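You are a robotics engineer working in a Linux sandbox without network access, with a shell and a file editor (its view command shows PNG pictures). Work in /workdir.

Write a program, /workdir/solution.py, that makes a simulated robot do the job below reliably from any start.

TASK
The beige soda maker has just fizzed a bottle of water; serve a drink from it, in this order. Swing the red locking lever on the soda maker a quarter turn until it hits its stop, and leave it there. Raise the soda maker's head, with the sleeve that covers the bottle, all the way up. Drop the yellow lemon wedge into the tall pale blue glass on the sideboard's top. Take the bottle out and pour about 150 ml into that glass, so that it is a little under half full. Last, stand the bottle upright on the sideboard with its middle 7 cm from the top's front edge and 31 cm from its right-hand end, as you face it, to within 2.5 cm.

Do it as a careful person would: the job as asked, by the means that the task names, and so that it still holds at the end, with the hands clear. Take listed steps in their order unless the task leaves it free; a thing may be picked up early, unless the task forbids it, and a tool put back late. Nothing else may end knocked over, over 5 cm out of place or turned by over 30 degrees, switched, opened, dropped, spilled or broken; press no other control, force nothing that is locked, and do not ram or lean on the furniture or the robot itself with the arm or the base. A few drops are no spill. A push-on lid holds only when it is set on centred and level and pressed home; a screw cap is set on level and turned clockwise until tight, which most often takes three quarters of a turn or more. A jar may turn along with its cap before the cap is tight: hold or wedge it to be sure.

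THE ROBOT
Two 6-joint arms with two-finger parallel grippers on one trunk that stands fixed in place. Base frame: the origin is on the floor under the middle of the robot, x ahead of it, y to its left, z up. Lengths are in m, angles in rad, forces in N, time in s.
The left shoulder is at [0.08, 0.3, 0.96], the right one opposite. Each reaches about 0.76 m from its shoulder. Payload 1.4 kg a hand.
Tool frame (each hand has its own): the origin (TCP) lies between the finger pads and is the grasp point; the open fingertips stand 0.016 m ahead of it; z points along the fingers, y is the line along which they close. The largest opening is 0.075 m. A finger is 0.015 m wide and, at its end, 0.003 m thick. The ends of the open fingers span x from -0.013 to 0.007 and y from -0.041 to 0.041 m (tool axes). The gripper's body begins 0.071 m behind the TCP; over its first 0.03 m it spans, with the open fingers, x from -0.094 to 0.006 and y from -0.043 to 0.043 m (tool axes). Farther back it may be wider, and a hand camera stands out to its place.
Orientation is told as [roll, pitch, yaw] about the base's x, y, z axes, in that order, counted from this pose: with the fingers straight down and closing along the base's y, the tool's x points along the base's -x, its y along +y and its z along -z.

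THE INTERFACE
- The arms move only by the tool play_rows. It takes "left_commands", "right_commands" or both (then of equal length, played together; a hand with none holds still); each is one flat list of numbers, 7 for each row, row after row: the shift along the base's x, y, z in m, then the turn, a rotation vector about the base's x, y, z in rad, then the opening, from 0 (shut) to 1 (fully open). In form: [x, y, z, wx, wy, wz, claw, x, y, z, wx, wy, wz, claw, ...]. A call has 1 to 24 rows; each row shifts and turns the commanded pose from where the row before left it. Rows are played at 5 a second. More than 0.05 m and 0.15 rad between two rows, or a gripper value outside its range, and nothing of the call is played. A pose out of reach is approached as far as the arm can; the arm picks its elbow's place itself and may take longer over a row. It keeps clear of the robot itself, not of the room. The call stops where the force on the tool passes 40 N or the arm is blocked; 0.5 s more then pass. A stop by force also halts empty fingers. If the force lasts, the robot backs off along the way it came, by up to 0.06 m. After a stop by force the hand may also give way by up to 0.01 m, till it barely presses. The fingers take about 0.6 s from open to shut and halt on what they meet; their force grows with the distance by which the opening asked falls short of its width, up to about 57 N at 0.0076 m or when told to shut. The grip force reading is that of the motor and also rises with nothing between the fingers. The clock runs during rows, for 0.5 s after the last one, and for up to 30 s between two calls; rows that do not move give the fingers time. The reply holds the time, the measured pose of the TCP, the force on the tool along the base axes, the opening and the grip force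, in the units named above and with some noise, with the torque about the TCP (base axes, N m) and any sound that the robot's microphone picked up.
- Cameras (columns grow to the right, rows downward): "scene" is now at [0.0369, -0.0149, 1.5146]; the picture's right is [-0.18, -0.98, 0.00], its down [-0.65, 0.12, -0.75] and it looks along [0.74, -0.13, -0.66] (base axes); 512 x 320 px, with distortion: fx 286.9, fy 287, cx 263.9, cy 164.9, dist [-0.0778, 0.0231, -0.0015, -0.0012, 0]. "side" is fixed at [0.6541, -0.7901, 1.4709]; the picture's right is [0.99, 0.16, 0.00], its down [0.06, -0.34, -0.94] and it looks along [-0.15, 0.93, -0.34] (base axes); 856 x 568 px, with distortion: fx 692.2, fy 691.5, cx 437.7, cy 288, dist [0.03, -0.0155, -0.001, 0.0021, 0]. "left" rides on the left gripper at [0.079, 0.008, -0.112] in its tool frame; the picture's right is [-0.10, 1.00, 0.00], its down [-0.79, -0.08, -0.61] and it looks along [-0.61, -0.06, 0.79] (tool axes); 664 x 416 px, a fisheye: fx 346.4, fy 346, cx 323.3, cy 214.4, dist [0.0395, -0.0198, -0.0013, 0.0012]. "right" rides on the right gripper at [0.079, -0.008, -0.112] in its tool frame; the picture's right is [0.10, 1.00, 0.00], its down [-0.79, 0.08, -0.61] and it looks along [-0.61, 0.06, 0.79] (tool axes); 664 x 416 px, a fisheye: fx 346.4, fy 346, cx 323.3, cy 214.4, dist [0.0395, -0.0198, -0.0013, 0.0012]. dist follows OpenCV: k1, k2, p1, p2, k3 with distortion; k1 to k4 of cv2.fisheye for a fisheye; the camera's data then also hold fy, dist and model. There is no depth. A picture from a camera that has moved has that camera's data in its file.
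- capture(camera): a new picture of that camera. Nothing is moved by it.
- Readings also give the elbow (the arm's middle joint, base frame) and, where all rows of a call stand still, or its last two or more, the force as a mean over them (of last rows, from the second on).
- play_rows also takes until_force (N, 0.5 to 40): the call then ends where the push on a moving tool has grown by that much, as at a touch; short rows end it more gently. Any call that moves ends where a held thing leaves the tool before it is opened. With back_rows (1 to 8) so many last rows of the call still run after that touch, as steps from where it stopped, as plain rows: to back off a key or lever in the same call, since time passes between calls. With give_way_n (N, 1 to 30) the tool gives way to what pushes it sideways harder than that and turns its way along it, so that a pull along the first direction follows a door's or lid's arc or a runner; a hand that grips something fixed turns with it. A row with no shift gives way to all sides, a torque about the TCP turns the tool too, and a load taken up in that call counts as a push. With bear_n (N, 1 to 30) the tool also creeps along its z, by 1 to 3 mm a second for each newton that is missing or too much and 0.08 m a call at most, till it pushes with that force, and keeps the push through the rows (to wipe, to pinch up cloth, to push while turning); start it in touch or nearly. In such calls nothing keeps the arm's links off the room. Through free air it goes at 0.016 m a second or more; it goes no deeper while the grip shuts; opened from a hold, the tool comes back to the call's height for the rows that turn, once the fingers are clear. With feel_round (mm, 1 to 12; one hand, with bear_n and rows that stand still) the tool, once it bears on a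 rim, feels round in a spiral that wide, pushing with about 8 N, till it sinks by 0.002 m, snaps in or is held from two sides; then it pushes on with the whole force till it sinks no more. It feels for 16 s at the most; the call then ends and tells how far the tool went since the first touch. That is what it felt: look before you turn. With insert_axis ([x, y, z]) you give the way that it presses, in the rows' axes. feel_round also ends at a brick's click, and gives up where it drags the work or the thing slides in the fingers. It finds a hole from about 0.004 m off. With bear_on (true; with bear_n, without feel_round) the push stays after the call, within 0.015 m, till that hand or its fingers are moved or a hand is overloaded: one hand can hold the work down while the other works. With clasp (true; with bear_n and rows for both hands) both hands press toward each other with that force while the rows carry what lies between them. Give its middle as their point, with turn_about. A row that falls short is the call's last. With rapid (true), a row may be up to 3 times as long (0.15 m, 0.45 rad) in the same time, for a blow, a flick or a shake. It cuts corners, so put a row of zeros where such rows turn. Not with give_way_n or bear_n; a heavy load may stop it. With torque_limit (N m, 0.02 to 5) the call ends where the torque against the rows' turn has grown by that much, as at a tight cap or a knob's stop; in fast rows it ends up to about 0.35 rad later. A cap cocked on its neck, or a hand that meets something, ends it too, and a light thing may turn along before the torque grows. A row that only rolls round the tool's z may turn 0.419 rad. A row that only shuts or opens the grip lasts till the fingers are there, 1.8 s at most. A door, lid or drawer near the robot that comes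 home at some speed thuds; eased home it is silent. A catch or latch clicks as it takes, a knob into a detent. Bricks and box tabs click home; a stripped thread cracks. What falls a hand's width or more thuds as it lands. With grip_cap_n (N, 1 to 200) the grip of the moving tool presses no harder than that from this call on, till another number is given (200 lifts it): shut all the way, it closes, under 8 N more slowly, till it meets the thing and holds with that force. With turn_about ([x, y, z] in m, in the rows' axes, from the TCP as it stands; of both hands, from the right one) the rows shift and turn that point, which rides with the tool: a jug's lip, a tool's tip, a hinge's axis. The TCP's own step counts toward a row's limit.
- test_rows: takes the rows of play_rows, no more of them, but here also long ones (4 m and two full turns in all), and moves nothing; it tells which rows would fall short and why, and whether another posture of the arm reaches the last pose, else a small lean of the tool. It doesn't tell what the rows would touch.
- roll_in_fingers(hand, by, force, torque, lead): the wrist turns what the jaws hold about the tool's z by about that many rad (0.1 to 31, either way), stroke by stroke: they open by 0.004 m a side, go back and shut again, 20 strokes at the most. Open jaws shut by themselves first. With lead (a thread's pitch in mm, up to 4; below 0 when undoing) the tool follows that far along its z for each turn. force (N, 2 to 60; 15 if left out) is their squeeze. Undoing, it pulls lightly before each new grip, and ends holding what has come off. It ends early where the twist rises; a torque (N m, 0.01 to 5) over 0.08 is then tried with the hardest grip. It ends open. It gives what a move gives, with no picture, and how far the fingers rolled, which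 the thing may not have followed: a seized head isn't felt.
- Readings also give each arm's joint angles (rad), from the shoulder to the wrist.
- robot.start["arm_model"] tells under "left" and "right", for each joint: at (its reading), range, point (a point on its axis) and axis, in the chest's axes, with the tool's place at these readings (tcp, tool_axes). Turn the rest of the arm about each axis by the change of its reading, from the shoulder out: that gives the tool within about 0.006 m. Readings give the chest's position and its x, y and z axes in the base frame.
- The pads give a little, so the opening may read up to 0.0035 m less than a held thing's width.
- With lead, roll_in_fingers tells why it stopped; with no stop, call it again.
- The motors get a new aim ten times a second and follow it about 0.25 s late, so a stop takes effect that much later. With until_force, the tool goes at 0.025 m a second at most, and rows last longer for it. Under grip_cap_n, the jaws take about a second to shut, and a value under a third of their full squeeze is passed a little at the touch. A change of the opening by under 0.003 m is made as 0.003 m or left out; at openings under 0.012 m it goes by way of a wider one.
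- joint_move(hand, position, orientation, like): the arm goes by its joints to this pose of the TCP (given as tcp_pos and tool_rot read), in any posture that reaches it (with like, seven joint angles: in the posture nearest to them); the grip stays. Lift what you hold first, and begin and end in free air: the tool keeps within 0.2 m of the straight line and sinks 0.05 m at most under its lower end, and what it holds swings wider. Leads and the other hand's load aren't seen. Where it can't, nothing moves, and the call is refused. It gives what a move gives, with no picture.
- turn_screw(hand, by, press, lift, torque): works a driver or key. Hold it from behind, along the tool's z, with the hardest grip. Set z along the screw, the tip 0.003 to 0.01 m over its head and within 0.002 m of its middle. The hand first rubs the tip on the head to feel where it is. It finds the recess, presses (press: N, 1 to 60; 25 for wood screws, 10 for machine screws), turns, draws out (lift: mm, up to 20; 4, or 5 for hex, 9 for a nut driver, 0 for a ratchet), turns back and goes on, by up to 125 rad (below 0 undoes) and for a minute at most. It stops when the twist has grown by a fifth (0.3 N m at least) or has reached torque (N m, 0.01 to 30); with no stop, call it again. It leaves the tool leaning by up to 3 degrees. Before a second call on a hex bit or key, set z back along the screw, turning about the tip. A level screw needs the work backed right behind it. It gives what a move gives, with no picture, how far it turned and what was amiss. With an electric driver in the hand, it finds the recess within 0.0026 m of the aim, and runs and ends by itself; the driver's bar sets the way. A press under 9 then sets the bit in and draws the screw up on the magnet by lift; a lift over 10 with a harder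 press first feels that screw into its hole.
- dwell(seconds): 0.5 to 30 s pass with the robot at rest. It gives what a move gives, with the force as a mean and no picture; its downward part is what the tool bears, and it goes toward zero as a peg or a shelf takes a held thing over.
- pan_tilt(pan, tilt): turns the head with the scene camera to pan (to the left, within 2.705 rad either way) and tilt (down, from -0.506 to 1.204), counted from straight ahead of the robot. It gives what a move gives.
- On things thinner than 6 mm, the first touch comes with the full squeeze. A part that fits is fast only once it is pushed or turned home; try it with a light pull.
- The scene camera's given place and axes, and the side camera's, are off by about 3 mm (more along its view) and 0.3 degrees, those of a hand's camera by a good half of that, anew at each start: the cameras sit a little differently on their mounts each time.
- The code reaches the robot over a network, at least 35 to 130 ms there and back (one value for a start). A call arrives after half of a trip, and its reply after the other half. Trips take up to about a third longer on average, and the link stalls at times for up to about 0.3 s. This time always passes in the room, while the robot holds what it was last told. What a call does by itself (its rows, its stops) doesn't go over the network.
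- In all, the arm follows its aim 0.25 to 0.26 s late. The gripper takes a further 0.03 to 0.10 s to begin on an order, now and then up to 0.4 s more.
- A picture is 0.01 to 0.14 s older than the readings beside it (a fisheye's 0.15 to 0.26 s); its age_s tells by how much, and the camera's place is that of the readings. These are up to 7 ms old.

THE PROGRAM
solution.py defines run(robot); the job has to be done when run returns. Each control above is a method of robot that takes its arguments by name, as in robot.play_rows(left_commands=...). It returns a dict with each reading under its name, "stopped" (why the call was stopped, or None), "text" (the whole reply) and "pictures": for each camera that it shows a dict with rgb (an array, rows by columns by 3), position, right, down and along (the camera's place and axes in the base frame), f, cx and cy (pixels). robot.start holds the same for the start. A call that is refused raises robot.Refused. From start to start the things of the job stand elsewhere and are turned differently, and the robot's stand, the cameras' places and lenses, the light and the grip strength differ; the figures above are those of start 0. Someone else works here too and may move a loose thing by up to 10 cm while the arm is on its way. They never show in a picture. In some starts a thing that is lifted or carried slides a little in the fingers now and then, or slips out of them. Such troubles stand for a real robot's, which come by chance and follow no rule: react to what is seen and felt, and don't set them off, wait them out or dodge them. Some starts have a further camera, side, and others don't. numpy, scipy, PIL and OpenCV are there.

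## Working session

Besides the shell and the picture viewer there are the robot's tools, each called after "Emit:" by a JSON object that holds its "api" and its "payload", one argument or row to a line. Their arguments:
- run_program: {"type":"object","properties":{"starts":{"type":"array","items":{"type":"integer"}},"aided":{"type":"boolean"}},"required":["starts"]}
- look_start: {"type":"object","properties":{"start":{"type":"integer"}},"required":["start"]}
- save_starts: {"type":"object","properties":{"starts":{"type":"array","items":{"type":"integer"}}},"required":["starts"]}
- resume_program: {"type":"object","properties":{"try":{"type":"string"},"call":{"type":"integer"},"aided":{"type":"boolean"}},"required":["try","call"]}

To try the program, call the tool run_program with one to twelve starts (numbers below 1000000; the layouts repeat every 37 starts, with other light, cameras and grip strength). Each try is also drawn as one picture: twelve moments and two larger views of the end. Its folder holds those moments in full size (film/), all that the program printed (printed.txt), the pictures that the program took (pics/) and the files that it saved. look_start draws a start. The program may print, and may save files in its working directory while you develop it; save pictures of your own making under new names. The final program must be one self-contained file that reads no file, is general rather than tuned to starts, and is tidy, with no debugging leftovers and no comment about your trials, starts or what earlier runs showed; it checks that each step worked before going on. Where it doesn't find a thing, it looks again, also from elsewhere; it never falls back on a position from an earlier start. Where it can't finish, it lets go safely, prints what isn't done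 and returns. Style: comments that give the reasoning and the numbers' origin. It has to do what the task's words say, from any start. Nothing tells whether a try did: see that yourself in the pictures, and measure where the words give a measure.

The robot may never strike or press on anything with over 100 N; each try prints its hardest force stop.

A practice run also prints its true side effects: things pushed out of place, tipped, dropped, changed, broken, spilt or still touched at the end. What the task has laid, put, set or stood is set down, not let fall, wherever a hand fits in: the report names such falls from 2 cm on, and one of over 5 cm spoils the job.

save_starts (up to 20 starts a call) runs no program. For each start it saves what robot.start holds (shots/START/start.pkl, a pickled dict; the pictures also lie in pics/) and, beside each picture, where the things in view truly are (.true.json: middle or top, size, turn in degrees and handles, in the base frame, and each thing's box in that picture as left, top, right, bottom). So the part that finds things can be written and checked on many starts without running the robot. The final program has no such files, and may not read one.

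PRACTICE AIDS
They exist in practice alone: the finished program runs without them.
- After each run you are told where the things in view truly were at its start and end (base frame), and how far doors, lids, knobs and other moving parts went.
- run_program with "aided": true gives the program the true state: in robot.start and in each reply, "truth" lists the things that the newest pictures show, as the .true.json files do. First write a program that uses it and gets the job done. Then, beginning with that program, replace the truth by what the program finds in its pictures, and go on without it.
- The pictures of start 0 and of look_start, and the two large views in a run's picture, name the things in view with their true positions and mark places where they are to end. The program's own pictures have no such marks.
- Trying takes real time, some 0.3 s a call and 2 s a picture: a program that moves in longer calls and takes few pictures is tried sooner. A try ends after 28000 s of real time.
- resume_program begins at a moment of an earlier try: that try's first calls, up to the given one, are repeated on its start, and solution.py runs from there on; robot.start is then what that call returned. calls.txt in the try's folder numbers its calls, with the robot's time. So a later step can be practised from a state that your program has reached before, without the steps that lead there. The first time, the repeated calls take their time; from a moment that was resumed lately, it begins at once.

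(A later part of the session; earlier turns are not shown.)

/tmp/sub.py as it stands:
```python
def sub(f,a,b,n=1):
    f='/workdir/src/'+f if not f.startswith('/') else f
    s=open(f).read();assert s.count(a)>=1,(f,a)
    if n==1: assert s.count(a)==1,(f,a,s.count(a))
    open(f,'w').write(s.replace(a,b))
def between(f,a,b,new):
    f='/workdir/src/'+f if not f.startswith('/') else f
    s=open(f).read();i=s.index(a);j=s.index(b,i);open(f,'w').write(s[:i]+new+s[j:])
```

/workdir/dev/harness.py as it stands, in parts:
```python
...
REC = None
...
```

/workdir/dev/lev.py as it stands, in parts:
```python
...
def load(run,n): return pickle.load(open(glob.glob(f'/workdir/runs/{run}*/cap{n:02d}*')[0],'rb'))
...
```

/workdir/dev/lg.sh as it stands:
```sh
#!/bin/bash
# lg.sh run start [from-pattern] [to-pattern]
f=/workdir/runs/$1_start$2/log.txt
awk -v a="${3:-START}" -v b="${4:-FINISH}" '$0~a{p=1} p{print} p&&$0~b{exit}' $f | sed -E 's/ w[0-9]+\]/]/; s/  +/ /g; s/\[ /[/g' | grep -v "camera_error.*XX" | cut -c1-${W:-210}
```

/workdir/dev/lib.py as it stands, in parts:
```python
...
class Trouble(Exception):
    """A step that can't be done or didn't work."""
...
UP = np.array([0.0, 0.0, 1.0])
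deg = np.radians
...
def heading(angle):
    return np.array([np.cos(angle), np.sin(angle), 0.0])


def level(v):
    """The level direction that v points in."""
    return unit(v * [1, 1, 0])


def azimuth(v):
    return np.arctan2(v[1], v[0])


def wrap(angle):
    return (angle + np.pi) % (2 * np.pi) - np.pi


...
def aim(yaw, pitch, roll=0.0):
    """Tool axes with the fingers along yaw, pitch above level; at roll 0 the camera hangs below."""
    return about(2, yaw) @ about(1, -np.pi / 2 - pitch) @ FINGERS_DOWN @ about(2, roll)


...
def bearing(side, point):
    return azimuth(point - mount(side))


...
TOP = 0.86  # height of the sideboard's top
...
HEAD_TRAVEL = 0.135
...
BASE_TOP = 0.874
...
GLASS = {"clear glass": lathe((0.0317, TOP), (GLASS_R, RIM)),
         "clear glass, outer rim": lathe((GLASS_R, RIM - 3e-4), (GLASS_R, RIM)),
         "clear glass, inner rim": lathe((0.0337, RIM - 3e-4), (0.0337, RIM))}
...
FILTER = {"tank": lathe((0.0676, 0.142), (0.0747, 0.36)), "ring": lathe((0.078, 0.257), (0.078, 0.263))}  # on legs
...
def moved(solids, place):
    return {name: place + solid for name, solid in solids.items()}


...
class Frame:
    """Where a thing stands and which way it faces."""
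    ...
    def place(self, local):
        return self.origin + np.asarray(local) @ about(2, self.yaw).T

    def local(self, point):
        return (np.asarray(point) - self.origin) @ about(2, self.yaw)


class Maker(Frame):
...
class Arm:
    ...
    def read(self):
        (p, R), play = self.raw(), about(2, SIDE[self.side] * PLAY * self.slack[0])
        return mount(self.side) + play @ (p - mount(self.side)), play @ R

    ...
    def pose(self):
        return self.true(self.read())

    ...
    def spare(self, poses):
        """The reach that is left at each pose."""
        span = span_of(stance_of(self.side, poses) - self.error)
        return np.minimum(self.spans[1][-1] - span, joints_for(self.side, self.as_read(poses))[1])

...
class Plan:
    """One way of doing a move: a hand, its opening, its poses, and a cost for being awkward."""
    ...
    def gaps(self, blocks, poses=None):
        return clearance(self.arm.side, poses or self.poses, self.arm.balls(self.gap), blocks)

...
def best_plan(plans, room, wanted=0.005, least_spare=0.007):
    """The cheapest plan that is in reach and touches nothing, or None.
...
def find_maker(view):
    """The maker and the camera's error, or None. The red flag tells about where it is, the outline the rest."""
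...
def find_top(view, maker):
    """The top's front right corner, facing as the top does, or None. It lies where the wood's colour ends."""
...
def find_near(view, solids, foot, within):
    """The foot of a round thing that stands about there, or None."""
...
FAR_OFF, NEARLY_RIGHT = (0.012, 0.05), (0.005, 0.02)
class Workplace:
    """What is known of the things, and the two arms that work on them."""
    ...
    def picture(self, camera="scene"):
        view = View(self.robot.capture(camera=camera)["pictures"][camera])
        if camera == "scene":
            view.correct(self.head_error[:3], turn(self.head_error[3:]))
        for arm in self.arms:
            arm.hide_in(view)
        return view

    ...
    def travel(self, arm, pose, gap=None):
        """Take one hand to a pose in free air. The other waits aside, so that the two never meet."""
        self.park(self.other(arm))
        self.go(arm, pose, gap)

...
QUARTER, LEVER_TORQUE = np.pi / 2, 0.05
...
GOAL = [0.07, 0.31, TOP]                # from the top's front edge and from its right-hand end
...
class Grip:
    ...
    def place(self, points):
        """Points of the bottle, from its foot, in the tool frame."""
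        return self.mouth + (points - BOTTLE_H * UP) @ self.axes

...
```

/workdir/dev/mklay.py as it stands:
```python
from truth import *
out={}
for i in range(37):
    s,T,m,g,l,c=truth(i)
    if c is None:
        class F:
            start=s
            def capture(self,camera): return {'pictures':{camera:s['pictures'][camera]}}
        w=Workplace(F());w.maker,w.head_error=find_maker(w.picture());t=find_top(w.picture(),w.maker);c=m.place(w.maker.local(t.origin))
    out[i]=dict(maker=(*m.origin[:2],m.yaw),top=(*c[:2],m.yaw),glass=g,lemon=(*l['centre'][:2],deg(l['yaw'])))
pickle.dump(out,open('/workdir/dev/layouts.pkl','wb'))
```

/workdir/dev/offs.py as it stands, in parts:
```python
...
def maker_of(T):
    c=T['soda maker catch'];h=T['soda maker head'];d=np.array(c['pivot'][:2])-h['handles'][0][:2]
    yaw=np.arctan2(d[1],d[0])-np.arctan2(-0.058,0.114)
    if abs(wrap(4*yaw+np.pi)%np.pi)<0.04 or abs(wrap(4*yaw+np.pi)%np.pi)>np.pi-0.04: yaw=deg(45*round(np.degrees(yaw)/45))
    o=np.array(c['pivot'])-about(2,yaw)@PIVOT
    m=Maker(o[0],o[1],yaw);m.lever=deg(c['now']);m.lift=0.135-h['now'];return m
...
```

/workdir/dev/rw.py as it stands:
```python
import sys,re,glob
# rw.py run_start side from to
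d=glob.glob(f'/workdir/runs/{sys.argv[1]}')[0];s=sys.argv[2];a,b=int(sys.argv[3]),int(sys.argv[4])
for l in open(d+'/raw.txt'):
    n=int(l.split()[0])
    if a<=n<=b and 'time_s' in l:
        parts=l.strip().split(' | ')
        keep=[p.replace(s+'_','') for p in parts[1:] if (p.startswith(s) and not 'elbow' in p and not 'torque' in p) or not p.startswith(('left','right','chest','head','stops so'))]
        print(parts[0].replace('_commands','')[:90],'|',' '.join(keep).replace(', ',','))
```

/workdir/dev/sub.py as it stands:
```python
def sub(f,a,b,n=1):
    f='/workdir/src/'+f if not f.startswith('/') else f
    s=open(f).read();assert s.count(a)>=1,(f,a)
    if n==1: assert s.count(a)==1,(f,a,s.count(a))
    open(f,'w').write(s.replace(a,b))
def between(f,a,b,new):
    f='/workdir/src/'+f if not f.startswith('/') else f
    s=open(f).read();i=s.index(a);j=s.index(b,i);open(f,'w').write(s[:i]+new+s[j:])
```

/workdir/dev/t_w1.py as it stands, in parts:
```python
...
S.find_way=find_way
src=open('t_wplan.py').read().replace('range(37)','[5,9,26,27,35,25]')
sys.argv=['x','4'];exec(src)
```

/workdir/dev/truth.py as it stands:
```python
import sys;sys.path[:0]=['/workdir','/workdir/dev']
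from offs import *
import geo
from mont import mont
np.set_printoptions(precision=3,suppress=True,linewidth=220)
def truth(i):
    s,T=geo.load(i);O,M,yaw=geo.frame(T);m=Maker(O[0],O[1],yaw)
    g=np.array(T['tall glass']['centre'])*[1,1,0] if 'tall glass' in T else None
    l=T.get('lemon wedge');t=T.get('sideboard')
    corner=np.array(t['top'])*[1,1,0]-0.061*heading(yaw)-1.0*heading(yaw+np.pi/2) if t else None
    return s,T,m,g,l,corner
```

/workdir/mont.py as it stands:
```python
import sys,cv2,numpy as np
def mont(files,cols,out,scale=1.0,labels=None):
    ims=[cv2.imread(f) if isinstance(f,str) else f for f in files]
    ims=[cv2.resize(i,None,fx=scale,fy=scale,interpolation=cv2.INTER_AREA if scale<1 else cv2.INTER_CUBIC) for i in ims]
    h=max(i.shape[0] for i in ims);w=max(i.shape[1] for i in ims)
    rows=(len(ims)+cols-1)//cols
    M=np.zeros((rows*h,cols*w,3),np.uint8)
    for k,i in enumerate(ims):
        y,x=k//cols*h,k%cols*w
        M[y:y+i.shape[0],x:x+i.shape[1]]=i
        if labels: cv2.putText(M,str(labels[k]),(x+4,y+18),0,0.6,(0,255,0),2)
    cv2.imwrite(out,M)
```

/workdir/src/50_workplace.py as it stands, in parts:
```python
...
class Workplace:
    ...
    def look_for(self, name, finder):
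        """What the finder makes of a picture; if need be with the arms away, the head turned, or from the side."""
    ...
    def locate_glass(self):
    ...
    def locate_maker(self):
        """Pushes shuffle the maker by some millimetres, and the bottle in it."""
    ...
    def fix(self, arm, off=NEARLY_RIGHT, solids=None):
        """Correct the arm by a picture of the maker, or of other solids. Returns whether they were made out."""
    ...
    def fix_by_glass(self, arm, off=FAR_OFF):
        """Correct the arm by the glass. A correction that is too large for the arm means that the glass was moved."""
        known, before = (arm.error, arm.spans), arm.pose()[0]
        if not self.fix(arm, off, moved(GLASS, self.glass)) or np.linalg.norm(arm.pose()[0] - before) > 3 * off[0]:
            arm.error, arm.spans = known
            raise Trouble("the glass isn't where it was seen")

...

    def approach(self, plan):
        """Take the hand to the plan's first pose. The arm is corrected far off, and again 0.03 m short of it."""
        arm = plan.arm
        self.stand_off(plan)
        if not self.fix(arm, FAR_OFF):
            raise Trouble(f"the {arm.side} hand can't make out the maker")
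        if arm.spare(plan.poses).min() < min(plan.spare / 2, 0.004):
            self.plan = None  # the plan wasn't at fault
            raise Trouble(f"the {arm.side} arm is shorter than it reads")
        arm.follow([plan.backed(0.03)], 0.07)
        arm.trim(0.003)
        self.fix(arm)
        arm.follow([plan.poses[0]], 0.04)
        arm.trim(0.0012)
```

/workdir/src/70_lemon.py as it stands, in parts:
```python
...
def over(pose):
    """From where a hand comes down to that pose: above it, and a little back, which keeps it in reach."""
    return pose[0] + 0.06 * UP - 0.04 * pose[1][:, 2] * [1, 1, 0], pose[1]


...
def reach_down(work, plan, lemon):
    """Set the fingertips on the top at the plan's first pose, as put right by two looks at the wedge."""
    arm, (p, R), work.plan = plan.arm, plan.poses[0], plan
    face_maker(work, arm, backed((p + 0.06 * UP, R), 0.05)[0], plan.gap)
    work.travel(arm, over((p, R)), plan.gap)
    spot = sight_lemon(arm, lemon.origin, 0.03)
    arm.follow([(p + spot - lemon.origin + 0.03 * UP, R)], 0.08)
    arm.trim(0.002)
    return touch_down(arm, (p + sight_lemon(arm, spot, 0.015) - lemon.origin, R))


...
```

```bash
cd /workdir/dev; python3 - <<'EOF'
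from truth import *
L=pickle.load(open('layouts.pkl','rb'))
for i in range(37):
    s,T,m,g,l,c=truth(i)
    F=Frame(*L[i]['top']);d=T.get('linen cupboard drawer')
    print(i,'own' if c is None else 'true',np.round(F.local(m.origin)[:2],3),d and np.round(F.local(np.array(d['centre']))[:2],3),round(np.degrees(m.yaw)),[n for n in T if n not in('soda maker','soda maker head','soda maker catch','lemon wedge','tall glass','soda bottle','linen cupboard drawer','fizz button','lid','sideboard','water filter','filter spigot','filter reservoir','dispenser knob','cereal dispenser')])
EOF
```

```text
0 true [0.206 0.362] [0.174 0.34 ] 0 []
1 true [0.283 0.31 ] [0.175 0.34 ] -45 []
2 own [0.209 0.38 ] [0.177 0.34 ] 0 []
3 own [0.208 0.378] [0.176 0.342] 0 []
4 true [0.206 0.263] [0.174 0.34 ] 0 []
5 own [0.329 0.247] [0.297 0.338] 0 []
6 true [0.206 0.221] [0.174 0.34 ] 0 []
7 true [0.207 0.388] [0.175 0.34 ] -45 []
8 true [0.329 0.311] [0.175 0.34 ] -45 []
9 true [0.206 0.379] [0.174 0.34 ] 0 []
10 true [0.302 0.311] None -45 []
11 true [0.242 0.31 ] [0.174 0.34 ] 0 []
12 true [0.207 0.361] [0.174 0.34 ] -45 []
13 true [0.206 0.409] [0.174 0.34 ] 0 []
14 true [0.206 0.225] [0.174 0.34 ] 0 []
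15 own [0.204 0.228] [0.172 0.34 ] 0 []
16 own [0.209 0.269] [0.177 0.339] 0 []
17 true [0.206 0.272] [0.174 0.34 ] 0 []
18 own [0.206 0.39 ] [0.174 0.34 ] 0 []
19 own [0.205 0.361] [0.173 0.342] 0 []
20 true [0.314 0.31 ] [0.174 0.34 ] -45 []
21 true [0.326 0.311] [0.175 0.34 ] -45 []
22 true [0.206 0.249] [0.174 0.34 ] 0 []
23 true [0.206 0.267] [0.174 0.34 ] 0 []
24 true [0.27 0.31] [0.175 0.34 ] -45 []
25 true [0.314 0.31 ] [0.175 0.34 ] -45 []
26 own [0.209 0.386] [0.177 0.339] 0 []
27 true [0.257 0.31 ] [0.174 0.34 ] 0 []
28 own [0.209 0.389] [0.177 0.339] 0 []
29 own [0.21  0.377] [0.178 0.342] 0 []
30 true [0.206 0.231] [0.174 0.34 ] 0 []
31 true [0.206 0.398] [0.174 0.34 ] 0 []
32 true [0.206 0.401] [0.174 0.34 ] 0 []
33 true [0.332 0.311] [0.175 0.34 ] -45 []
34 true [0.314 0.31 ] [0.175 0.34 ] -45 []
35 true [0.237 0.311] [0.173 0.34 ] -45 []
36 true [0.206 0.361] [0.174 0.34 ] 0 []
```

```bash
cd /workdir/dev; python3 - <<'EOF'
import re
s=open('truth.py').read()
s=s.replace("    return s,T,m,g,l,corner","    d=T.get('linen cupboard drawer')\n    if corner is None and d: corner=np.array(d['centre'])*[1,1,0]-0.1745*heading(yaw)-0.34*heading(yaw+np.pi/2)\n    return s,T,m,g,l,corner")
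open('truth.py','w').write(s)
EOF
python3 mklay.py; cat > t_top2.py <<'EOF'
from truth import *
from multiprocessing import Pool
L=pickle.load(open('layouts.pkl','rb'))
def one(i):
    s=geo.load(i)[0]
    class F:
        start=s
        def capture(self,camera): return {'pictures':{camera:s['pictures'][camera]}}
    w=Workplace(F());r=find_maker(w.picture())
    if not r: return i,None
    w.maker,w.head_error=r;t=find_top(w.picture(),w.maker)
    if t is None: return i,None
    G=Frame(*L[i%37]['top']);return i,np.r_[(G.local(t.place(GOAL))-GOAL)[:2]*1000,np.degrees(t.yaw-G.yaw)]
R=Pool(2).map(one,list(range(40))+list(range(100,140)))
E=np.array([r for _,r in R if r is not None]);print([i for i,r in R if r is None]);print(np.median(E,0),E.std(0))
for i,r in R:
    if r is not None and np.hypot(*r[:2])>9: print(i,r.round(1))
EOF
OMP_NUM_THREADS=1 python3 t_top2.py
```

```text
[]
[ 3.793  1.39  -0.063] [3.487 2.957 0.302]
5 [ 9.4  1.  -0. ]
9 [6.9 7.4 0.5]
24 [10.8  2.5 -0.4]
103 [ 9.7  2.8 -0.2]
131 [-7.4  5.4  0.1]
135 [ 9.1  0.7 -0.6]
```

```bash
cd /workdir; W=170 bash dev/lg.sh 044 8 "BEGIN serve_lemon" | grep -v camera_error | head -24; sed -n 55,68p runs/044_start8/calls.txt | cut -c1-100; echo; W=170 bash dev/lg.sh 044 19 "BEGIN serve_lemon" | grep -E "plan_|find_lemon|TROUBLE|BEGIN|set_gap" | head -30
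```

```text
[46 82s] BEGIN serve_lemon
[47 82s] find_lemon (array([703, 152, 0]), 132) true (array([704, 148, 867]), 135.0)
[47 82s] plan_pick l c1.12 room 12 spare 15 p [696 157 877] az -33 pitch -42 wyaw -17 roll 31 gap 0.054 width=0.014
[49 89s] learn l cap 19 moved [0 -13 -2] total [11 2 -11] [1.9 4.1 0.6] at [659 194 1009]
[51 92s] find_lemon (array([712, 151, 0]), 128) true (array([704, 148, 867]), 135.0)
[53 94s] trim miss [1 0 0] [0.1 -0.1 -0.2] lead [0 -2 -1]
[54 94s] find_lemon (array([785, 190, 0]), 124) true (array([783, 184, 867]), 116.0)
[54 94s] TROUBLE serve_lemon the lemon wedge isn't where it was seen | lever 90 pivot [663 -83] lift 135 wedge [783 184 867] glass [623 -159 925] bottle [667 -6 989]
[57 100s] locate_maker [664 -82 1185] -44.5 | lever 90 pivot [663 -83] lift 135 wedge [783 184 867] glass [623 -159 925] bottle [667 -6 989]
[58 100s] fit_moving score 0.85 n 237 shift [-1 1 2] turn [-0.2 0.1 0.1] value 1.5450 +- 0.1251 part 0.84 0.84 | lever 90 pivot [663 -83] lift 135 wedge [783 184 867] gla
[59 100s] find_glass [624 -159 0] true [623 -159 925]
[59 100s] locate_glass floor change 0.02
[59 100s] BEGIN serve_lemon
[60 100s] find_lemon (array([784, 188, 0]), 112) true (array([783, 184, 867]), 116.0)
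[60 100s] plan_pick NONE
[60 100s] TROUBLE serve_lemon no hand gets at the lemon wedge | lever 90 pivot [663 -83] lift 135 wedge [783 184 867] glass [623 -159 925] bottle [667 -6 989]
[61 100s] locate_maker [663 -81 1185] -44.7 | lever 90 pivot [663 -83] lift 135 wedge [783 184 867] glass [623 -159 925] bottle [667 -6 989]
[62 100s] fit_moving score 0.86 n 238 shift [-1 1 2] turn [-0.2 0.1 0.1] value 1.5473 +- 0.1251 part 0.85 0.84 | lever 90 pivot [663 -83] lift 135 wedge [783 184 867] gla
[63 100s] find_glass [623 -159 0] true [623 -159 925]
[63 100s] locate_glass floor change 0.02
[63 100s] BEGIN serve_lemon
[64 100s] find_lemon (array([783, 187, 0]), 112) true (array([783, 184, 867]), 116.0)
[64 100s] plan_pick NONE
[64 100s] TROUBLE serve_lemon no hand gets at the lemon wedge | lever 90 pivot [663 -83] lift 135 wedge [783 184 867] glass [623 -159 925] bottle [667 -6 989]
55 96.2 s play_rows
56 100.0 s play_rows
57 100.1 s capture
58 100.4 s capture
59 101.3 s capture
60 101.5 s capture
61 101.7 s capture
62 101.9 s capture
63 102.9 s capture
64 103.1 s capture
65 103.3 s capture
66 103.5 s capture
67 104.2 s capture
68 104.4 s capture

[83 168s] BEGIN serve_lemon
[84 168s] find_lemon (array([558, 234, 0]), 88) true (array([561, 235, 867]), 89.0)
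[84 168s] plan_pick l c0.69 room 24 spare 60 p [555 236 879] az -38 pitch -70 wyaw -9 roll 72 gap 0.054 width=0.014
[88 178s] find_lemon (array([557, 244, 0]), 88) true (array([561, 235, 867]), 89.0)
[90 180s] find_lemon (array([608, 268, 0]), 92) true (array([633, 256, 867]), 95.0)
[90 180s] TROUBLE serve_lemon the lemon wedge isn't where it was seen | lever 90 pivot [703 60] lift 135 wedge [633 256 867] glass [580 -90 925] bottle [653 118 989]
[95 187s] BEGIN serve_lemon
[96 187s] find_lemon (array([649, 261, 0]), 100) true (array([653, 262, 867]), 96.0)
[96 187s] plan_pick NONE
[96 187s] TROUBLE serve_lemon no hand gets at the lemon wedge | lever 90 pivot [703 60] lift 135 wedge [653 262 867] glass [580 -90 925] bottle [653 118 989]
[99 187s] BEGIN serve_lemon
[100 187s] find_lemon (array([649, 261, 0]), 100) true (array([653, 262, 867]), 96.0)
[100 187s] plan_pick NONE
[100 187s] TROUBLE serve_lemon no hand gets at the lemon wedge | lever 90 pivot [703 60] lift 135 wedge [653 262 867] glass [580 -90 925] bottle [653 118 989]
[103 187s] BEGIN serve_lemon
[104 187s] find_lemon (array([649, 261, 0]), 104) true (array([653, 262, 867]), 96.0)
[104 187s] plan_pick NONE
[104 187s] TROUBLE serve_lemon no hand gets at the lemon wedge | lever 90 pivot [703 60] lift 135 wedge [653 262 867] glass [580 -90 925] bottle [653 118 989]
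[107 187s] BEGIN serve_lemon
[108 187s] find_lemon (array([649, 261, 0]), 104) true (array([653, 262, 867]), 96.0)
[108 187s] plan_pick NONE
[108 187s] TROUBLE serve_lemon no hand gets at the lemon wedge | lever 90 pivot [703 60] lift 135 wedge [653 262 867] glass [580 -90 925] bottle [653 118 989]
[111 187s] BEGIN serve_lemon
[112 187s] find_lemon (array([649, 261, 0]), 100) true (array([653, 262, 867]), 96.0)
[112 187s] plan_pick NONE
[112 187s] TROUBLE serve_lemon no hand gets at the lemon wedge | lever 90 pivot [703 60] lift 135 wedge [653 262 867] glass [580 -90 925] bottle [653 118 989]
[115 187s] BEGIN serve_lemon
[116 187s] find_lemon (array([649, 261, 0]), 100) true (array([653, 262, 867]), 96.0)
[116 187s] plan_pick NONE
[116 187s] TROUBLE serve_lemon no hand gets at the lemon wedge | lever 90 pivot [703 60] lift 135 wedge [653 262 867] glass [580 -90 925] bottle [653 118 989]
```

```bash
cd /workdir/dev; python3 - <<'EOF'
from sub import *
sub('50_workplace.py','''        if not self.fix(arm, off, moved(GLASS, self.glass)) or np.linalg.norm(arm.pose()[0] - before) > 3 * off[0]:
''','''        is_seen = self.fix(arm, off, moved(GLASS, self.glass))
        if not is_seen or np.linalg.norm(arm.pose()[0] - before) > 2 * off[0] + 0.012:
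''')
EOF
cat > extra_resume.py <<'EOF'
LAST=5
_W0 = Workplace.__init__
def _init(w, robot):
    st = dict(robot.start); pics = {}
    for c in ('left','right','scene'):
        r = robot.capture(camera=c); st.update(r); pics[c] = r['pictures'][c]
    st['pictures'] = pics; robot.start = st
    _W0(w, robot)
Workplace.__init__ = _init
def _survey(w):
    from offs import maker_of
    m = maker_of(REC.T); w.maker = Maker(m.origin[0], m.origin[1], m.yaw, QUARTER, HEAD_TRAVEL)
    w.bottle = w.maker.place(BASE_TOP * UP); w.locate_maker()
    w.top = w.look_for("the sideboard's corner", lambda view: find_top(view, w.maker))
    w.fill = 400.; w.locate_glass()
    w.filter = find_near(w.picture(), FILTER, w.maker.place([0.08, 0.24, TOP]), 0.08)
Workplace.survey = _survey
EOF
cp extra_resume.py extra.py; cd ..; ./build.sh dev/harness.py
```

```text
built
```

Emit:
{"api": "resume_program", "payload": {
  "try": "044_start8",
  "call": 59,
  "aided": true
}}

```text
start 8: the program ran to its end; ended at 224 s after 71 calls; force stops 3, the hardest at 40 N; side effects: none; picture: runs/046_start8/film.png
truly, at the start (base frame, m): soda maker catch middle [0.669, -0.079, 1.176], turned to 0.0 degrees (shut 0.0, open 90.0); soda maker head middle [0.671, -0.007, 1.132], slid to 0.135 (shut 0.0, open 0.138); lemon wedge middle [0.704, 0.148, 0.867], turned 135.0 degrees; tall glass middle [0.623, -0.159, 0.925], turned 64.0 degrees; soda bottle middle [0.671, -0.006, 0.989], turned 135.0 degrees; sideboard top [0.969, 0.671, 0.86], turned 135.0 degrees; lid middle [0.566, -0.212, 0.868], turned 135.0 degrees; linen cupboard drawer middle [0.583, 0.124, 0.733], slid to 0.0 (shut 0.0, open 0.304); soda maker middle [0.702, -0.038, 1.08], turned -135.0 degrees
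truly, at the end (base frame, m): soda maker catch middle [0.66, -0.08, 1.176], turned to 90.0 degrees (shut 0.0, open 90.0); soda maker head middle [0.668, -0.007, 1.267], slid to 0.0 (shut 0.0, open 0.138); lemon wedge middle [0.77, 0.181, 0.867], turned 122.0 degrees; tall glass middle [0.623, -0.159, 0.925], turned 64.0 degrees; soda bottle middle [0.667, -0.006, 0.989], turned 136.0 degrees; sideboard top [0.969, 0.671, 0.86], turned 135.0 degrees
truly, parts that move: soda maker catch turns from 0 (shut) to 90 (open) degrees: 0 at the start, 0 to 90 on the way, 90 at the end; soda maker head slides from 0 (shut) to 138 (open) mm: 135 at the start, 0 to 135 on the way, 0 at the end; linen cupboard drawer slides from 0 (shut) to 304 (open) mm: 0 at the start, 0 to 0 on the way, 0 at the end; fizz button slides from 0 (shut) to 3 (open) mm: -0 at the start, -0 to -0 on the way, -0 at the end; filter spigot turns from 0 (shut) to 60 (open) degrees: 0 at the start, 0 to 0 on the way, 0 at the end; dispenser knob turns from 0 (shut) to 360 (open) degrees: 0 at the start, 0 to 0 on the way, 0 at the end
Given up, because something holds the left hand back.
Not done: drop the lemon wedge into the glass.
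serve_lemon!(something holds the left hand back) serve_lemon!(something holds the left hand back) serve_lemon!(something holds the left hand back) serve_lemon!(something holds the left hand back) serve_lemon!(something holds the left hand back) serve_lemon!(something holds the left hand back) serve224 w437
```

```bash
cd /workdir; W=200 bash dev/lg.sh 046 8 | grep -v -E "camera_error|find_glass|floor change|fit_moving|locate_maker" | cut -c1-200 | head -70; python3 dev/rw.py 046_start8 left 8 22 | cut -c1-260
```

```text
[0 101s] START lever 90 pivot [663 -83] lift 135 wedge [783 184 867] glass [623 -159 925] bottle [667 -6 989]
[7 101s] find_near [928 110 860] | lever 90 pivot [663 -83] lift 135 wedge [783 184 867] glass [623 -159 925] bottle [667 -6 989]
[7 101s] BEGIN serve_lemon
[8 101s] find_lemon (array([783, 189, 0]), 108) true (array([783, 184, 867]), 116.0)
[8 101s] plan_pick NONE
[8 101s] plan_pull l c1.04 room 12 spare 11 p [785 204 871] az -19 pitch -32 wyaw -8 roll 95 gap 0.000 
[11 109s] find_lemon (array([795, 170, 0]), 108) true (array([783, 184, 867]), 116.0)
[12 112s] TROUBLE serve_lemon something holds the left hand back | lever 90 pivot [663 -83] lift 135 wedge [783 184 867] glass [623 -159 925] bottle [667 -6 989]
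[18 121s] BEGIN serve_lemon
[19 121s] find_lemon (array([783, 189, 0]), 112) true (array([783, 184, 867]), 115.0)
[19 121s] plan_pick NONE
[19 121s] plan_pull l c1.05 room 12 spare 11 p [784 203 871] az 1 pitch -32 wyaw 6 roll -94 gap 0.000 
[21 127s] find_lemon (array([802, 193, 0]), 116) true (array([783, 184, 867]), 115.0)
[22 130s] TROUBLE serve_lemon something holds the left hand back | lever 90 pivot [663 -83] lift 135 wedge [783 184 867] glass [623 -159 925] bottle [667 -6 989]
[23 131s] !! ['stopped in row 3 (left hand): the force on the tool passed its limit at 40 N (the readings are from after the stop); the commanded pose is now the measured one']
[23 131s] BEGIN serve_lemon
[24 131s] find_lemon None true (array([783, 184, 867]), 115.0)
[27 138s] find_lemon (array([783, 189, 0]), 104) true (array([783, 184, 867]), 115.0)
[27 138s] plan_pick NONE
[27 138s] plan_pull l c1.25 room 6 spare 13 p [784 200 872] az -19 pitch -26 wyaw -9 roll 64 gap 0.000 
[29 144s] find_lemon (array([810, 159, 0]), 108) true (array([783, 184, 867]), 115.0)
[31 147s] TROUBLE serve_lemon something holds the left hand back | lever 90 pivot [663 -83] lift 135 wedge [782 184 867] glass [623 -159 925] bottle [667 -6 989]
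[32 148s] !! ['stopped in row 2 (left hand): the force on the tool passed its limit at 40 N (the readings are from after the stop); the commanded pose is now the measured one']
[32 148s] BEGIN serve_lemon
[33 148s] find_lemon None true (array([782, 184, 867]), 115.0)
[36 156s] find_lemon (array([782, 188, 0]), 116) true (array([782, 184, 867]), 115.0)
[36 156s] plan_pick NONE
[36 156s] plan_pull l c1.17 room 12 spare 15 p [781 203 871] az 11 pitch -32 wyaw 16 roll -100 gap 0.000 
[38 161s] find_lemon (array([797, 190, 0]), 116) true (array([782, 184, 867]), 115.0)
[39 163s] !! ['left hand out of reach, approached as far as the arm can: row 5 (row 5: the arm is stretched; short by 0.006 m and 0.0 rad)']
[39 163s] TROUBLE serve_lemon something holds the left hand back | lever 90 pivot [663 -83] lift 135 wedge [782 184 867] glass [623 -159 925] bottle [667 -6 989]
[40 164s] !! ['left hand out of reach, approached as far as the arm can: row 3 (row 3: the arm is stretched; short by 0.009 m and 0.0 rad)']
[40 164s] BEGIN serve_lemon
[41 164s] find_lemon (array([780, 183, 0]), 156) true (array([782, 184, 867]), 115.0)
[41 164s] plan_pick NONE
[41 164s] plan_pull l c1.00 room 12 spare 16 p [772 190 871] az -9 pitch -32 wyaw 3 roll 88 gap 0.000 
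[44 172s] find_lemon (array([804, 169, 0]), 112) true (array([782, 184, 867]), 115.0)
[46 176s] TROUBLE serve_lemon something holds the left hand back | lever 90 pivot [663 -83] lift 135 wedge [787 183 867] glass [623 -159 925] bottle [667 -6 989]
[52 184s] BEGIN serve_lemon
[53 184s] find_lemon (array([787, 187, 0]), 116) true (array([788, 183, 867]), 116.0)
[53 184s] plan_pick NONE
[53 184s] plan_pull l c1.49 room 12 spare 8 p [787 200 871] az -29 pitch -32 wyaw -18 roll 102 gap 0.000 
[55 192s] find_lemon (array([799, 169, 0]), 124) true (array([788, 183, 867]), 116.0)
[57 195s] TROUBLE serve_lemon something holds the left hand back | lever 90 pivot [663 -83] lift 135 wedge [790 179 867] glass [623 -159 925] bottle [667 -6 989]
[58 196s] !! ['stopped in row 1 (left hand): the force on the tool passed its limit at 40 N (the readings are from after the stop); the commanded pose is now the measured one']
[58 196s] BEGIN serve_lemon
[59 196s] find_lemon None true (array([791, 179, 867]), 116.0)
[62 204s] find_lemon (array([791, 183, 0]), 116) true (array([791, 179, 867]), 116.0)
[62 204s] plan_pick NONE
[62 204s] plan_pull l c1.76 room 2 spare 11 p [789 196 870] az -9 pitch -26 wyaw -5 roll -88 gap 0.000 
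[64 209s] find_lemon (array([810, 185, 0]), 116) true (array([791, 179, 867]), 116.0)
[65 211s] !! ['left hand out of reach, approached as far as the arm can: row 9 (row 9: the arm is stretched; short by 0.004 m and 0.0 rad)']
[66 212s] trim miss [0 0 -1] [-0.2 -0.7 0.1] lead [9 -1 -3]
[67 212s] find_lemon (array([783, 178, 0]), 116) true (array([791, 178, 867]), 117.0)
[68 214s] touch_down at [0 0 25] miss [-5 -1 -32]
[71 224s] END serve_lemon | lever 90 pivot [663 -83] lift 135 wedge [770 181 867] glass [623 -159 925] bottle [667 -6 989]
[71 224s] FINISH lever 90 pivot [663 -83] lift 135 wedge [770 181 867] glass [623 -159 925] bottle [667 -6 989]
9 play_rows {'right': 2} time_s: 104.1 | tcp_pos: [0.31,0.5338,1.1392] tool_rot: [-0.087,-1.368,0.822] force: [0.7,-0.3,-1.6] finger_gap: 0.054 grasp_force: 0.0 joint angles: [-0.771,-0.607,0.0,2.204,0.176,1.534,0.01]
10 play_rows {'left': 22} time_s: 109.3 | tcp_pos: [0.7516,0.2109,0.9373] tool_rot: [1.028,-0.016,-1.904] force: [-8.2,1.9,-0.6] finger_gap: 0.0 grasp_force: 46.0 joint angles: [0.152,0.974,0.0,1.019,0.129,1.407,-1.653] left joints allow a turn about the tool'
12 play_rows {'left': 11} time_s: 112.1 | tcp_pos: [0.7926,0.1876,0.9194] tool_rot: [1.056,-0.011,-1.909] force: [-13.0,2.8,1.8] finger_gap: 0.0 grasp_force: 46.3 joint angles: [0.178,1.309,0.0,0.461,0.321,1.428,-1.642] left joints allow a turn about the tool'
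13 play_rows {'left': 2} time_s: 113.3 | tcp_pos: [0.7918,0.1886,0.9189] tool_rot: [1.056,-0.028,-1.915] force: [15.0,-1.3,-0.5] finger_gap: 0.0 grasp_force: 46.2 joint angles: [0.173,1.295,0.0,0.487,0.311,1.41,-1.63] left joints allow a turn about the tool's 
14 play_rows {'left': 24} time_s: 118.8 | tcp_pos: [0.4323,0.4873,1.0773] tool_rot: [0.957,-0.932,-0.674] force: [3.6,1.3,1.0] finger_gap: 0.0 grasp_force: 46.7 joint angles: [-0.428,-0.264,0.0,2.152,0.033,1.529,-0.562] left joints allow a turn about the tool'
15 play_rows {'left': 7} time_s: 120.8 | tcp_pos: [0.3197,0.5459,1.1268] tool_rot: [-0.014,-1.292,0.782] force: [1.1,0.0,-1.9] finger_gap: 0.0 grasp_force: 45.9 joint angles: [-0.752,-0.511,0.0,2.143,0.218,1.587,0.009] left joints allow a turn about the tool's
20 play_rows {'left': 19} time_s: 127.0 | tcp_pos: [0.7488,0.2001,0.9373] tool_rot: [-1.004,-0.001,1.604] force: [1.2,0.9,0.4] finger_gap: 0.0 grasp_force: 46.4 joint angles: [0.11,0.981,0.0,0.991,0.171,1.693,1.648] left joints allow a turn about the tool's z 
22 play_rows {'left': 11} time_s: 129.9 | tcp_pos: [0.7986,0.2044,0.9357] tool_rot: [-1.08,0.012,1.608] force: [-3.9,-0.8,2.0] finger_gap: 0.0 grasp_force: 46.0 joint angles: [0.094,1.344,0.0,0.353,0.37,1.681,1.644] left joints allow a turn about the tool's z 
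```

View /workdir/runs/046_start8/film.png

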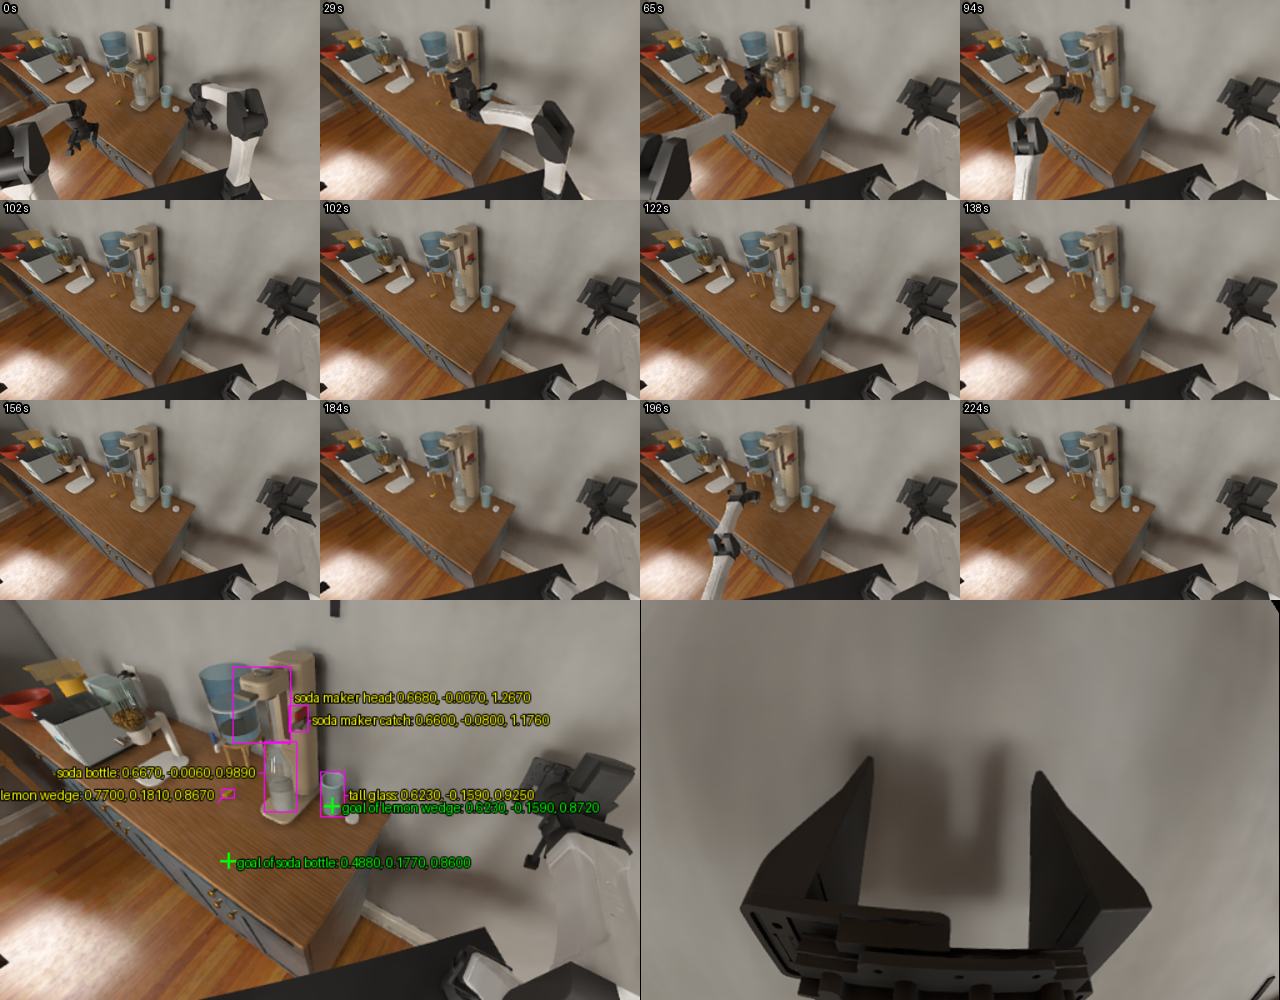

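```bash
cd /workdir; for n in 12 22 23 31 39 46 57 65 66 68; do grep -E "^$n " runs/046_start8/raw.txt | sed 's/right_[a-z_ ]*: [^|]*|//g; s/chest[^|]*|//g; s/head pan[^|]*|//g; s/[a-z]* joints allow[^|]*|//g' | tr -s ' ' | cut -c1-520; done; ls runs/046_start8 | grep cap | head -40 | tr '\n' ' '
```

```text
12 play_rows {'left_commands': 11} time_s: 112.1 | left_tcp_pos: [0.7926, 0.1876, 0.9194] | left_tool_rot: [1.056, -0.011, -1.909] | left_force: [-13.0, 2.8, 1.8] | left_ft_torque: [0.0, -0.08, -0.03] | left_finger_gap: 0.0 | left_grasp_force: 46.3 | left_joint angles: [0.178, 1.309, 0.0, 0.461, 0.321, 1.428, -1.642] | left_elbow: [0.3309, 0.2511, 1.0278] | head pan, tilt: [-0.223, 0.81]
22 play_rows {'left_commands': 11} time_s: 129.9 | left_tcp_pos: [0.7986, 0.2044, 0.9357] | left_tool_rot: [-1.08, 0.012, 1.608] | left_force: [-3.9, -0.8, 2.0] | left_ft_torque: [-0.01, -0.1, 0.08] | left_finger_gap: 0.0 | left_grasp_force: 46.0 | left_joint angles: [0.094, 1.344, 0.0, 0.353, 0.37, 1.681, 1.644] | left_elbow: [0.336, 0.2741, 1.0201] | head pan, tilt: [-0.223, 0.81]
23 play_rows {'left_commands': 3} time_s: 131.2 | left_tcp_pos: [0.7934, 0.2017, 0.9046] | left_tool_rot: [-1.022, 0.019, 1.623] | left_force: [10.7, -0.5, -1.0] | left_ft_torque: [-0.01, 0.11, 0.02] | left_finger_gap: 0.0 | left_grasp_force: 0.0 | left_joint angles: [0.101, 1.346, 0.0, 0.424, 0.353, 1.691, 1.667] | left_elbow: [0.336, 0.272, 1.019] | stops so far: 1, the hardest at 40 N | stopped in row 3 (left hand): the force on the tool passed its limit at 40 N (the readings are from after the stop); the comman
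31 play_rows {'left_commands': 1} time_s: 147.2 | left_tcp_pos: [0.798, 0.1826, 0.9252] | left_tool_rot: [1.129, -0.471, -1.68] | left_force: [-8.6, 2.0, 2.6] | left_ft_torque: [-0.01, -0.11, -0.03] | left_finger_gap: 0.0 | left_grasp_force: 0.1 | left_joint angles: [0.182, 1.353, 0.0, 0.377, 0.234, 1.44, -1.11] | left_elbow: [0.333, 0.2498, 1.0169] | stops so far: 1, the hardest at 40 N
39 play_rows {'left_commands': 11} time_s: 162.9 | left_tcp_pos: [0.7783, 0.2017, 0.9559] | left_tool_rot: [-0.995, -0.005, 1.794] | left_force: [-9.0, 0.2, 0.3] | left_ft_torque: [-0.02, -0.1, 0.08] | left_finger_gap: 0.0 | left_grasp_force: 0.1 | left_joint angles: [0.15, 1.255, 0.0, 0.367, 0.559, 1.883, 1.777] | left_elbow: [0.328, 0.259, 1.0418] | left hand out of reach, approached as far as the arm can: row 5 (row 5: the arm is stretched; short by 0.006 m and 0.0 rad) | stops so far: 2, the hardest at 40 N
46 play_rows {'left_commands': 1} time_s: 175.8 | left_tcp_pos: [0.7879, 0.1823, 0.917] | left_tool_rot: [1.067, -0.004, -1.737] | left_force: [6.8, -1.7, 1.5] | left_ft_torque: [-0.02, 0.07, -0.08] | left_finger_gap: 0.0 | left_grasp_force: 0.0 | left_joint angles: [0.232, 1.326, 0.0, 0.447, 0.302, 1.628, -1.536] | left_elbow: [0.3291, 0.2359, 1.024] | stops so far: 2, the hardest at 40 N
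57 play_rows {'left_commands': 1} time_s: 195.2 | left_tcp_pos: [0.7973, 0.1891, 0.9224] | left_tool_rot: [1.066, 0.032, -2.075] | left_force: [-29.4, 5.1, 3.5] | left_ft_torque: [-0.11, 0.07, 0.05] | left_finger_gap: 0.0 | left_grasp_force: 0.0 | left_joint angles: [0.138, 1.349, 0.0, 0.379, 0.372, 1.265, -1.782] | left_elbow: [0.3352, 0.262, 1.0179] | stops so far: 2, the hardest at 40 N
65 play_rows {'left_commands': 11} time_s: 211.2 | left_tcp_pos: [0.7882, 0.1948, 0.9024] | left_tool_rot: [-1.036, 0.005, 1.401] | left_force: [0.3, 0.3, -1.3] | left_ft_torque: [-0.04, 0.09, -0.03] | left_finger_gap: 0.0 | left_grasp_force: 0.0 | left_joint angles: [0.063, 1.44, 0.0, 0.255, 0.414, 1.475, 1.52] | left_elbow: [0.3411, 0.2819, 0.9951] | left hand out of reach, approached as far as the arm can: row 9 (row 9: the arm is stretched; short by 0.004 m and 0.0 rad) | stops so far: 3, the hardest at 40 N
66 play_rows {'left_commands': 1} time_s: 211.9 | left_tcp_pos: [0.7981, 0.1941, 0.9004] | left_tool_rot: [-1.105, -0.002, 1.407] | left_force: [0.3, 0.1, -4.6] | left_ft_torque: [-0.01, 0.12, -0.06] | left_finger_gap: 0.0 | left_grasp_force: 0.1 | left_joint angles: [0.065, 1.482, 0.0, 0.23, 0.326, 1.482, 1.525] | left_elbow: [0.3418, 0.2819, 0.984] | stops so far: 3, the hardest at 40 N
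68 play_rows {'left_commands': 7} time_s: 214.0 | left_tcp_pos: [0.796, 0.1935, 0.8949] | left_tool_rot: [-1.182, -0.009, 1.412] | left_force: [9.9, -0.4, -0.3] | left_ft_torque: [0.03, 0.08, -0.08] | left_finger_gap: 0.0 | left_grasp_force: 0.1 | left_joint angles: [0.066, 1.309, 0.0, 0.668, -0.016, 1.489, 1.529] | left_elbow: [0.3339, 0.282, 1.028] | stops so far: 3, the hardest at 40 N
cap01_left_.pkl cap02_right_.pkl cap03_scene_.pkl cap04_scene_look_for.pkl cap05_scene_look_for.pkl cap06_scene_look_for.pkl cap07_scene_.pkl cap08_scene_look_for.pkl cap09_left_sight_lemon.pkl cap10_scene_look_for.pkl cap11_scene_.pkl cap12_scene_look_for.pkl cap13_scene_look_for.pkl cap14_left_sight_lemon.pkl cap15_scene_look_for.pkl cap16_scene_look_for.pkl cap17_left_sight_lemon.pkl cap18_scene_look_for.pkl cap19_scene_look_for.pkl cap20_left_sight_lemon.pkl cap21_scene_look_for.pkl cap22_left_sight_lemon.pkl cap23_scene_look_for.pkl cap24_scene_.pkl cap25_scene_look_for.pkl cap26_scene_look_for.pkl cap27_left_sight_lemon.pkl cap28_scene_look_for.pkl cap29_scene_look_for.pkl cap30_left_sight_lemon.pkl cap31_left_sight_lemon.pkl 
```

```bash
cd /workdir/dev; python3 - <<'EOF'
from sub import *
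between('70_lemon.py','def face_maker','def reach_down','''def face_maker(work, arm, near, gap):
    """Pointing down, a hand's camera sees too little of the maker. So it looks at that first, from close by."""
    column, ahead, plans = work.maker.place([0.05, 0, 0]), bearing(arm.side, near), []
    for way, back, up, off in itertools.product((level(column - near), heading(ahead)), (0.03, 0.07, 0.12, 0.18),
                                                (0.04, 0.08, 0.13), deg(np.arange(-50, 51, 10))):
        p = near + up * UP - back * way
        askance = wrap(ahead + off - azimuth(column - p))
        plans.append(Plan(arm, gap, [(p, aim(ahead + off, deg(-30)))], askance ** 2 + 2 * (up + back)))
    blocks = work.blocks()
    plan = best_plan(plans, lambda plan: plan.gaps(blocks).min() - 0.03, 0.01)
    if plan:
        work.travel(arm, plan.poses[0], gap)
        work.fix(arm, FAR_OFF)


''')
EOF
cd ..; ./build.sh dev/harness.py; cd dev; cat > t_w2.py <<'EOF'
import sys;sys.path[:0]=['/workdir/dev']
from fake import *
fm=S.face_maker;bp=S.best_plan
def face_maker(w,arm,near,gap):
    out=[]
    def b(*a,**k):
        r=bp(*a,**k);out.append(r);return r
    S.best_plan=b
    try: fm(w,arm,near,gap)
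    finally: S.best_plan=bp
    r=out[0];col=w.maker.place([0.05,0,0])
    with open('/tmp/fm.txt','a') as f: print('NONE' if r is None else f"{r.cost:.2f} askance {np.degrees(S.wrap(S.azimuth(r.poses[0][1][:,2])-S.azimuth(col-r.poses[0][0]))):.0f} dist {np.linalg.norm(r.poses[0][0]-near)*1000:.0f} spare {r.spare*1000:.0f}",near.round(2),file=f)
S.face_maker=face_maker
open('/tmp/fm.txt','w')
src=open('t_wplan.py').read().replace('range(37)','[8,10,12,21,25,34,33,19,28,26,7,20]')
sys.argv=['x','4'];exec(src)
EOF
OMP_NUM_THREADS=1 python3 t_w2.py | head -1; sort -n /tmp/fm.txt | awk 'NR%4==0 || /NONE/'; sort -n /tmp/fm.txt | tail -4
```

```text
built
48 served 47 goes [ 0 37 11]
0.14 askance -2 dist 50 spare 106 [0.52 0.21 0.98]
0.14 askance 1 dist 50 spare 114 [0.53 0.11 0.98]
0.14 askance 2 dist 50 spare 98 [0.47 0.12 0.98]
0.15 askance -4 dist 50 spare 113 [ 0.46 -0.    0.98]
0.15 askance 3 dist 50 spare 55 [0.63 0.13 0.97]
0.16 askance 6 dist 50 spare 58 [0.61 0.22 0.98]
0.18 askance 8 dist 50 spare 51 [0.63 0.22 0.96]
0.20 askance 14 dist 50 spare 64 [ 0.53 -0.29  0.98]
0.23 askance 3 dist 81 spare 55 [0.64 0.13 0.97]
0.24 askance 1 dist 81 spare 47 [0.66 0.17 0.97]
0.25 askance 10 dist 81 spare 67 [0.65 0.25 0.96]
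0.27 askance 10 dist 81 spare 51 [0.68 0.11 0.96]
0.34 askance 7 dist 126 spare 62 [0.71 0.2  0.96]
0.38 askance 3 dist 126 spare 35 [0.73 0.16 0.96]
0.38 askance 13 dist 126 spare 64 [ 0.63 -0.3   0.98]
0.38 askance 3 dist 126 spare 35 [0.73 0.16 0.96]
0.44 askance 19 dist 126 spare 53 [0.74 0.16 0.95]
0.45 askance 3 dist 184 spare 66 [0.74 0.19 0.96]
```

```bash
cd /workdir/dev; python3 - <<'EOF'
from sub import *
sub('50_workplace.py','''    def approach(self, plan):''','''    def check_reach(self, plan):
        """Correcting an arm may show that it doesn't get as far as planned."""
        if plan.arm.spare(plan.poses).min() < min(plan.spare / 2, 0.004):
            self.plan = None  # the plan wasn't at fault
            raise Trouble(f"the {plan.arm.side} arm is shorter than it reads")

    def approach(self, plan):''')
sub('50_workplace.py','''        if arm.spare(plan.poses).min() < min(plan.spare / 2, 0.004):
            self.plan = None  # the plan wasn't at fault
            raise Trouble(f"the {arm.side} arm is shorter than it reads")
''','''        self.check_reach(plan)
''')
sub('70_lemon.py','''    work.travel(arm, over((p, R)), plan.gap)
''','''    work.check_reach(plan)
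    work.travel(arm, over((p, R)), plan.gap)
''')
EOF
cd ..; ./build.sh dev/harness.py
```

```text
built
```

Emit:
{"api": "resume_program", "payload": {
  "try": "044_start8",
  "call": 59,
  "aided": true
}}

```text
start 8: the program ran to its end; ended at 192 s after 64 calls; force stops 0; side effects: none; picture: runs/047_start8/film.png
truly, at the start (base frame, m): soda maker catch middle [0.669, -0.079, 1.176], turned to 0.0 degrees (shut 0.0, open 90.0); soda maker head middle [0.671, -0.007, 1.132], slid to 0.135 (shut 0.0, open 0.138); lemon wedge middle [0.704, 0.148, 0.867], turned 135.0 degrees; tall glass middle [0.623, -0.159, 0.925], turned 64.0 degrees; soda bottle middle [0.671, -0.006, 0.989], turned 135.0 degrees; sideboard top [0.969, 0.671, 0.86], turned 135.0 degrees; lid middle [0.566, -0.212, 0.868], turned 135.0 degrees; linen cupboard drawer middle [0.583, 0.124, 0.733], slid to 0.0 (shut 0.0, open 0.304); soda maker middle [0.702, -0.038, 1.08], turned -135.0 degrees
truly, at the end (base frame, m): soda maker catch middle [0.66, -0.08, 1.176], turned to 90.0 degrees (shut 0.0, open 90.0); soda maker head middle [0.668, -0.007, 1.267], slid to 0.0 (shut 0.0, open 0.138); lemon wedge middle [0.624, -0.164, 0.876], turned 166.0 degrees; tall glass middle [0.623, -0.159, 0.925], turned 64.0 degrees; soda bottle middle [0.667, -0.006, 0.989], turned 136.0 degrees; sideboard top [0.969, 0.671, 0.86], turned 135.0 degrees
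truly, parts that move: soda maker catch turns from 0 (shut) to 90 (open) degrees: 0 at the start, 0 to 90 on the way, 90 at the end; soda maker head slides from 0 (shut) to 138 (open) mm: 135 at the start, 0 to 135 on the way, 0 at the end; linen cupboard drawer slides from 0 (shut) to 304 (open) mm: 0 at the start, 0 to 0 on the way, 0 at the end; filter spigot turns from 0 (shut) to 60 (open) degrees: 0 at the start, 0 to 0 on the way, 0 at the end; fizz button slides from 0 (shut) to 3 (open) mm: -0 at the start, -0 to -0 on the way, -0 at the end; dispenser knob turns from 0 (shut) to 360 (open) degrees: 0 at the start, 0 to 0 on the way, 0 at the end
serve_lemon!(something holds the left hand back) serve150 serve_lemon!(the glass isn't where it was seen) serve192 w306
```

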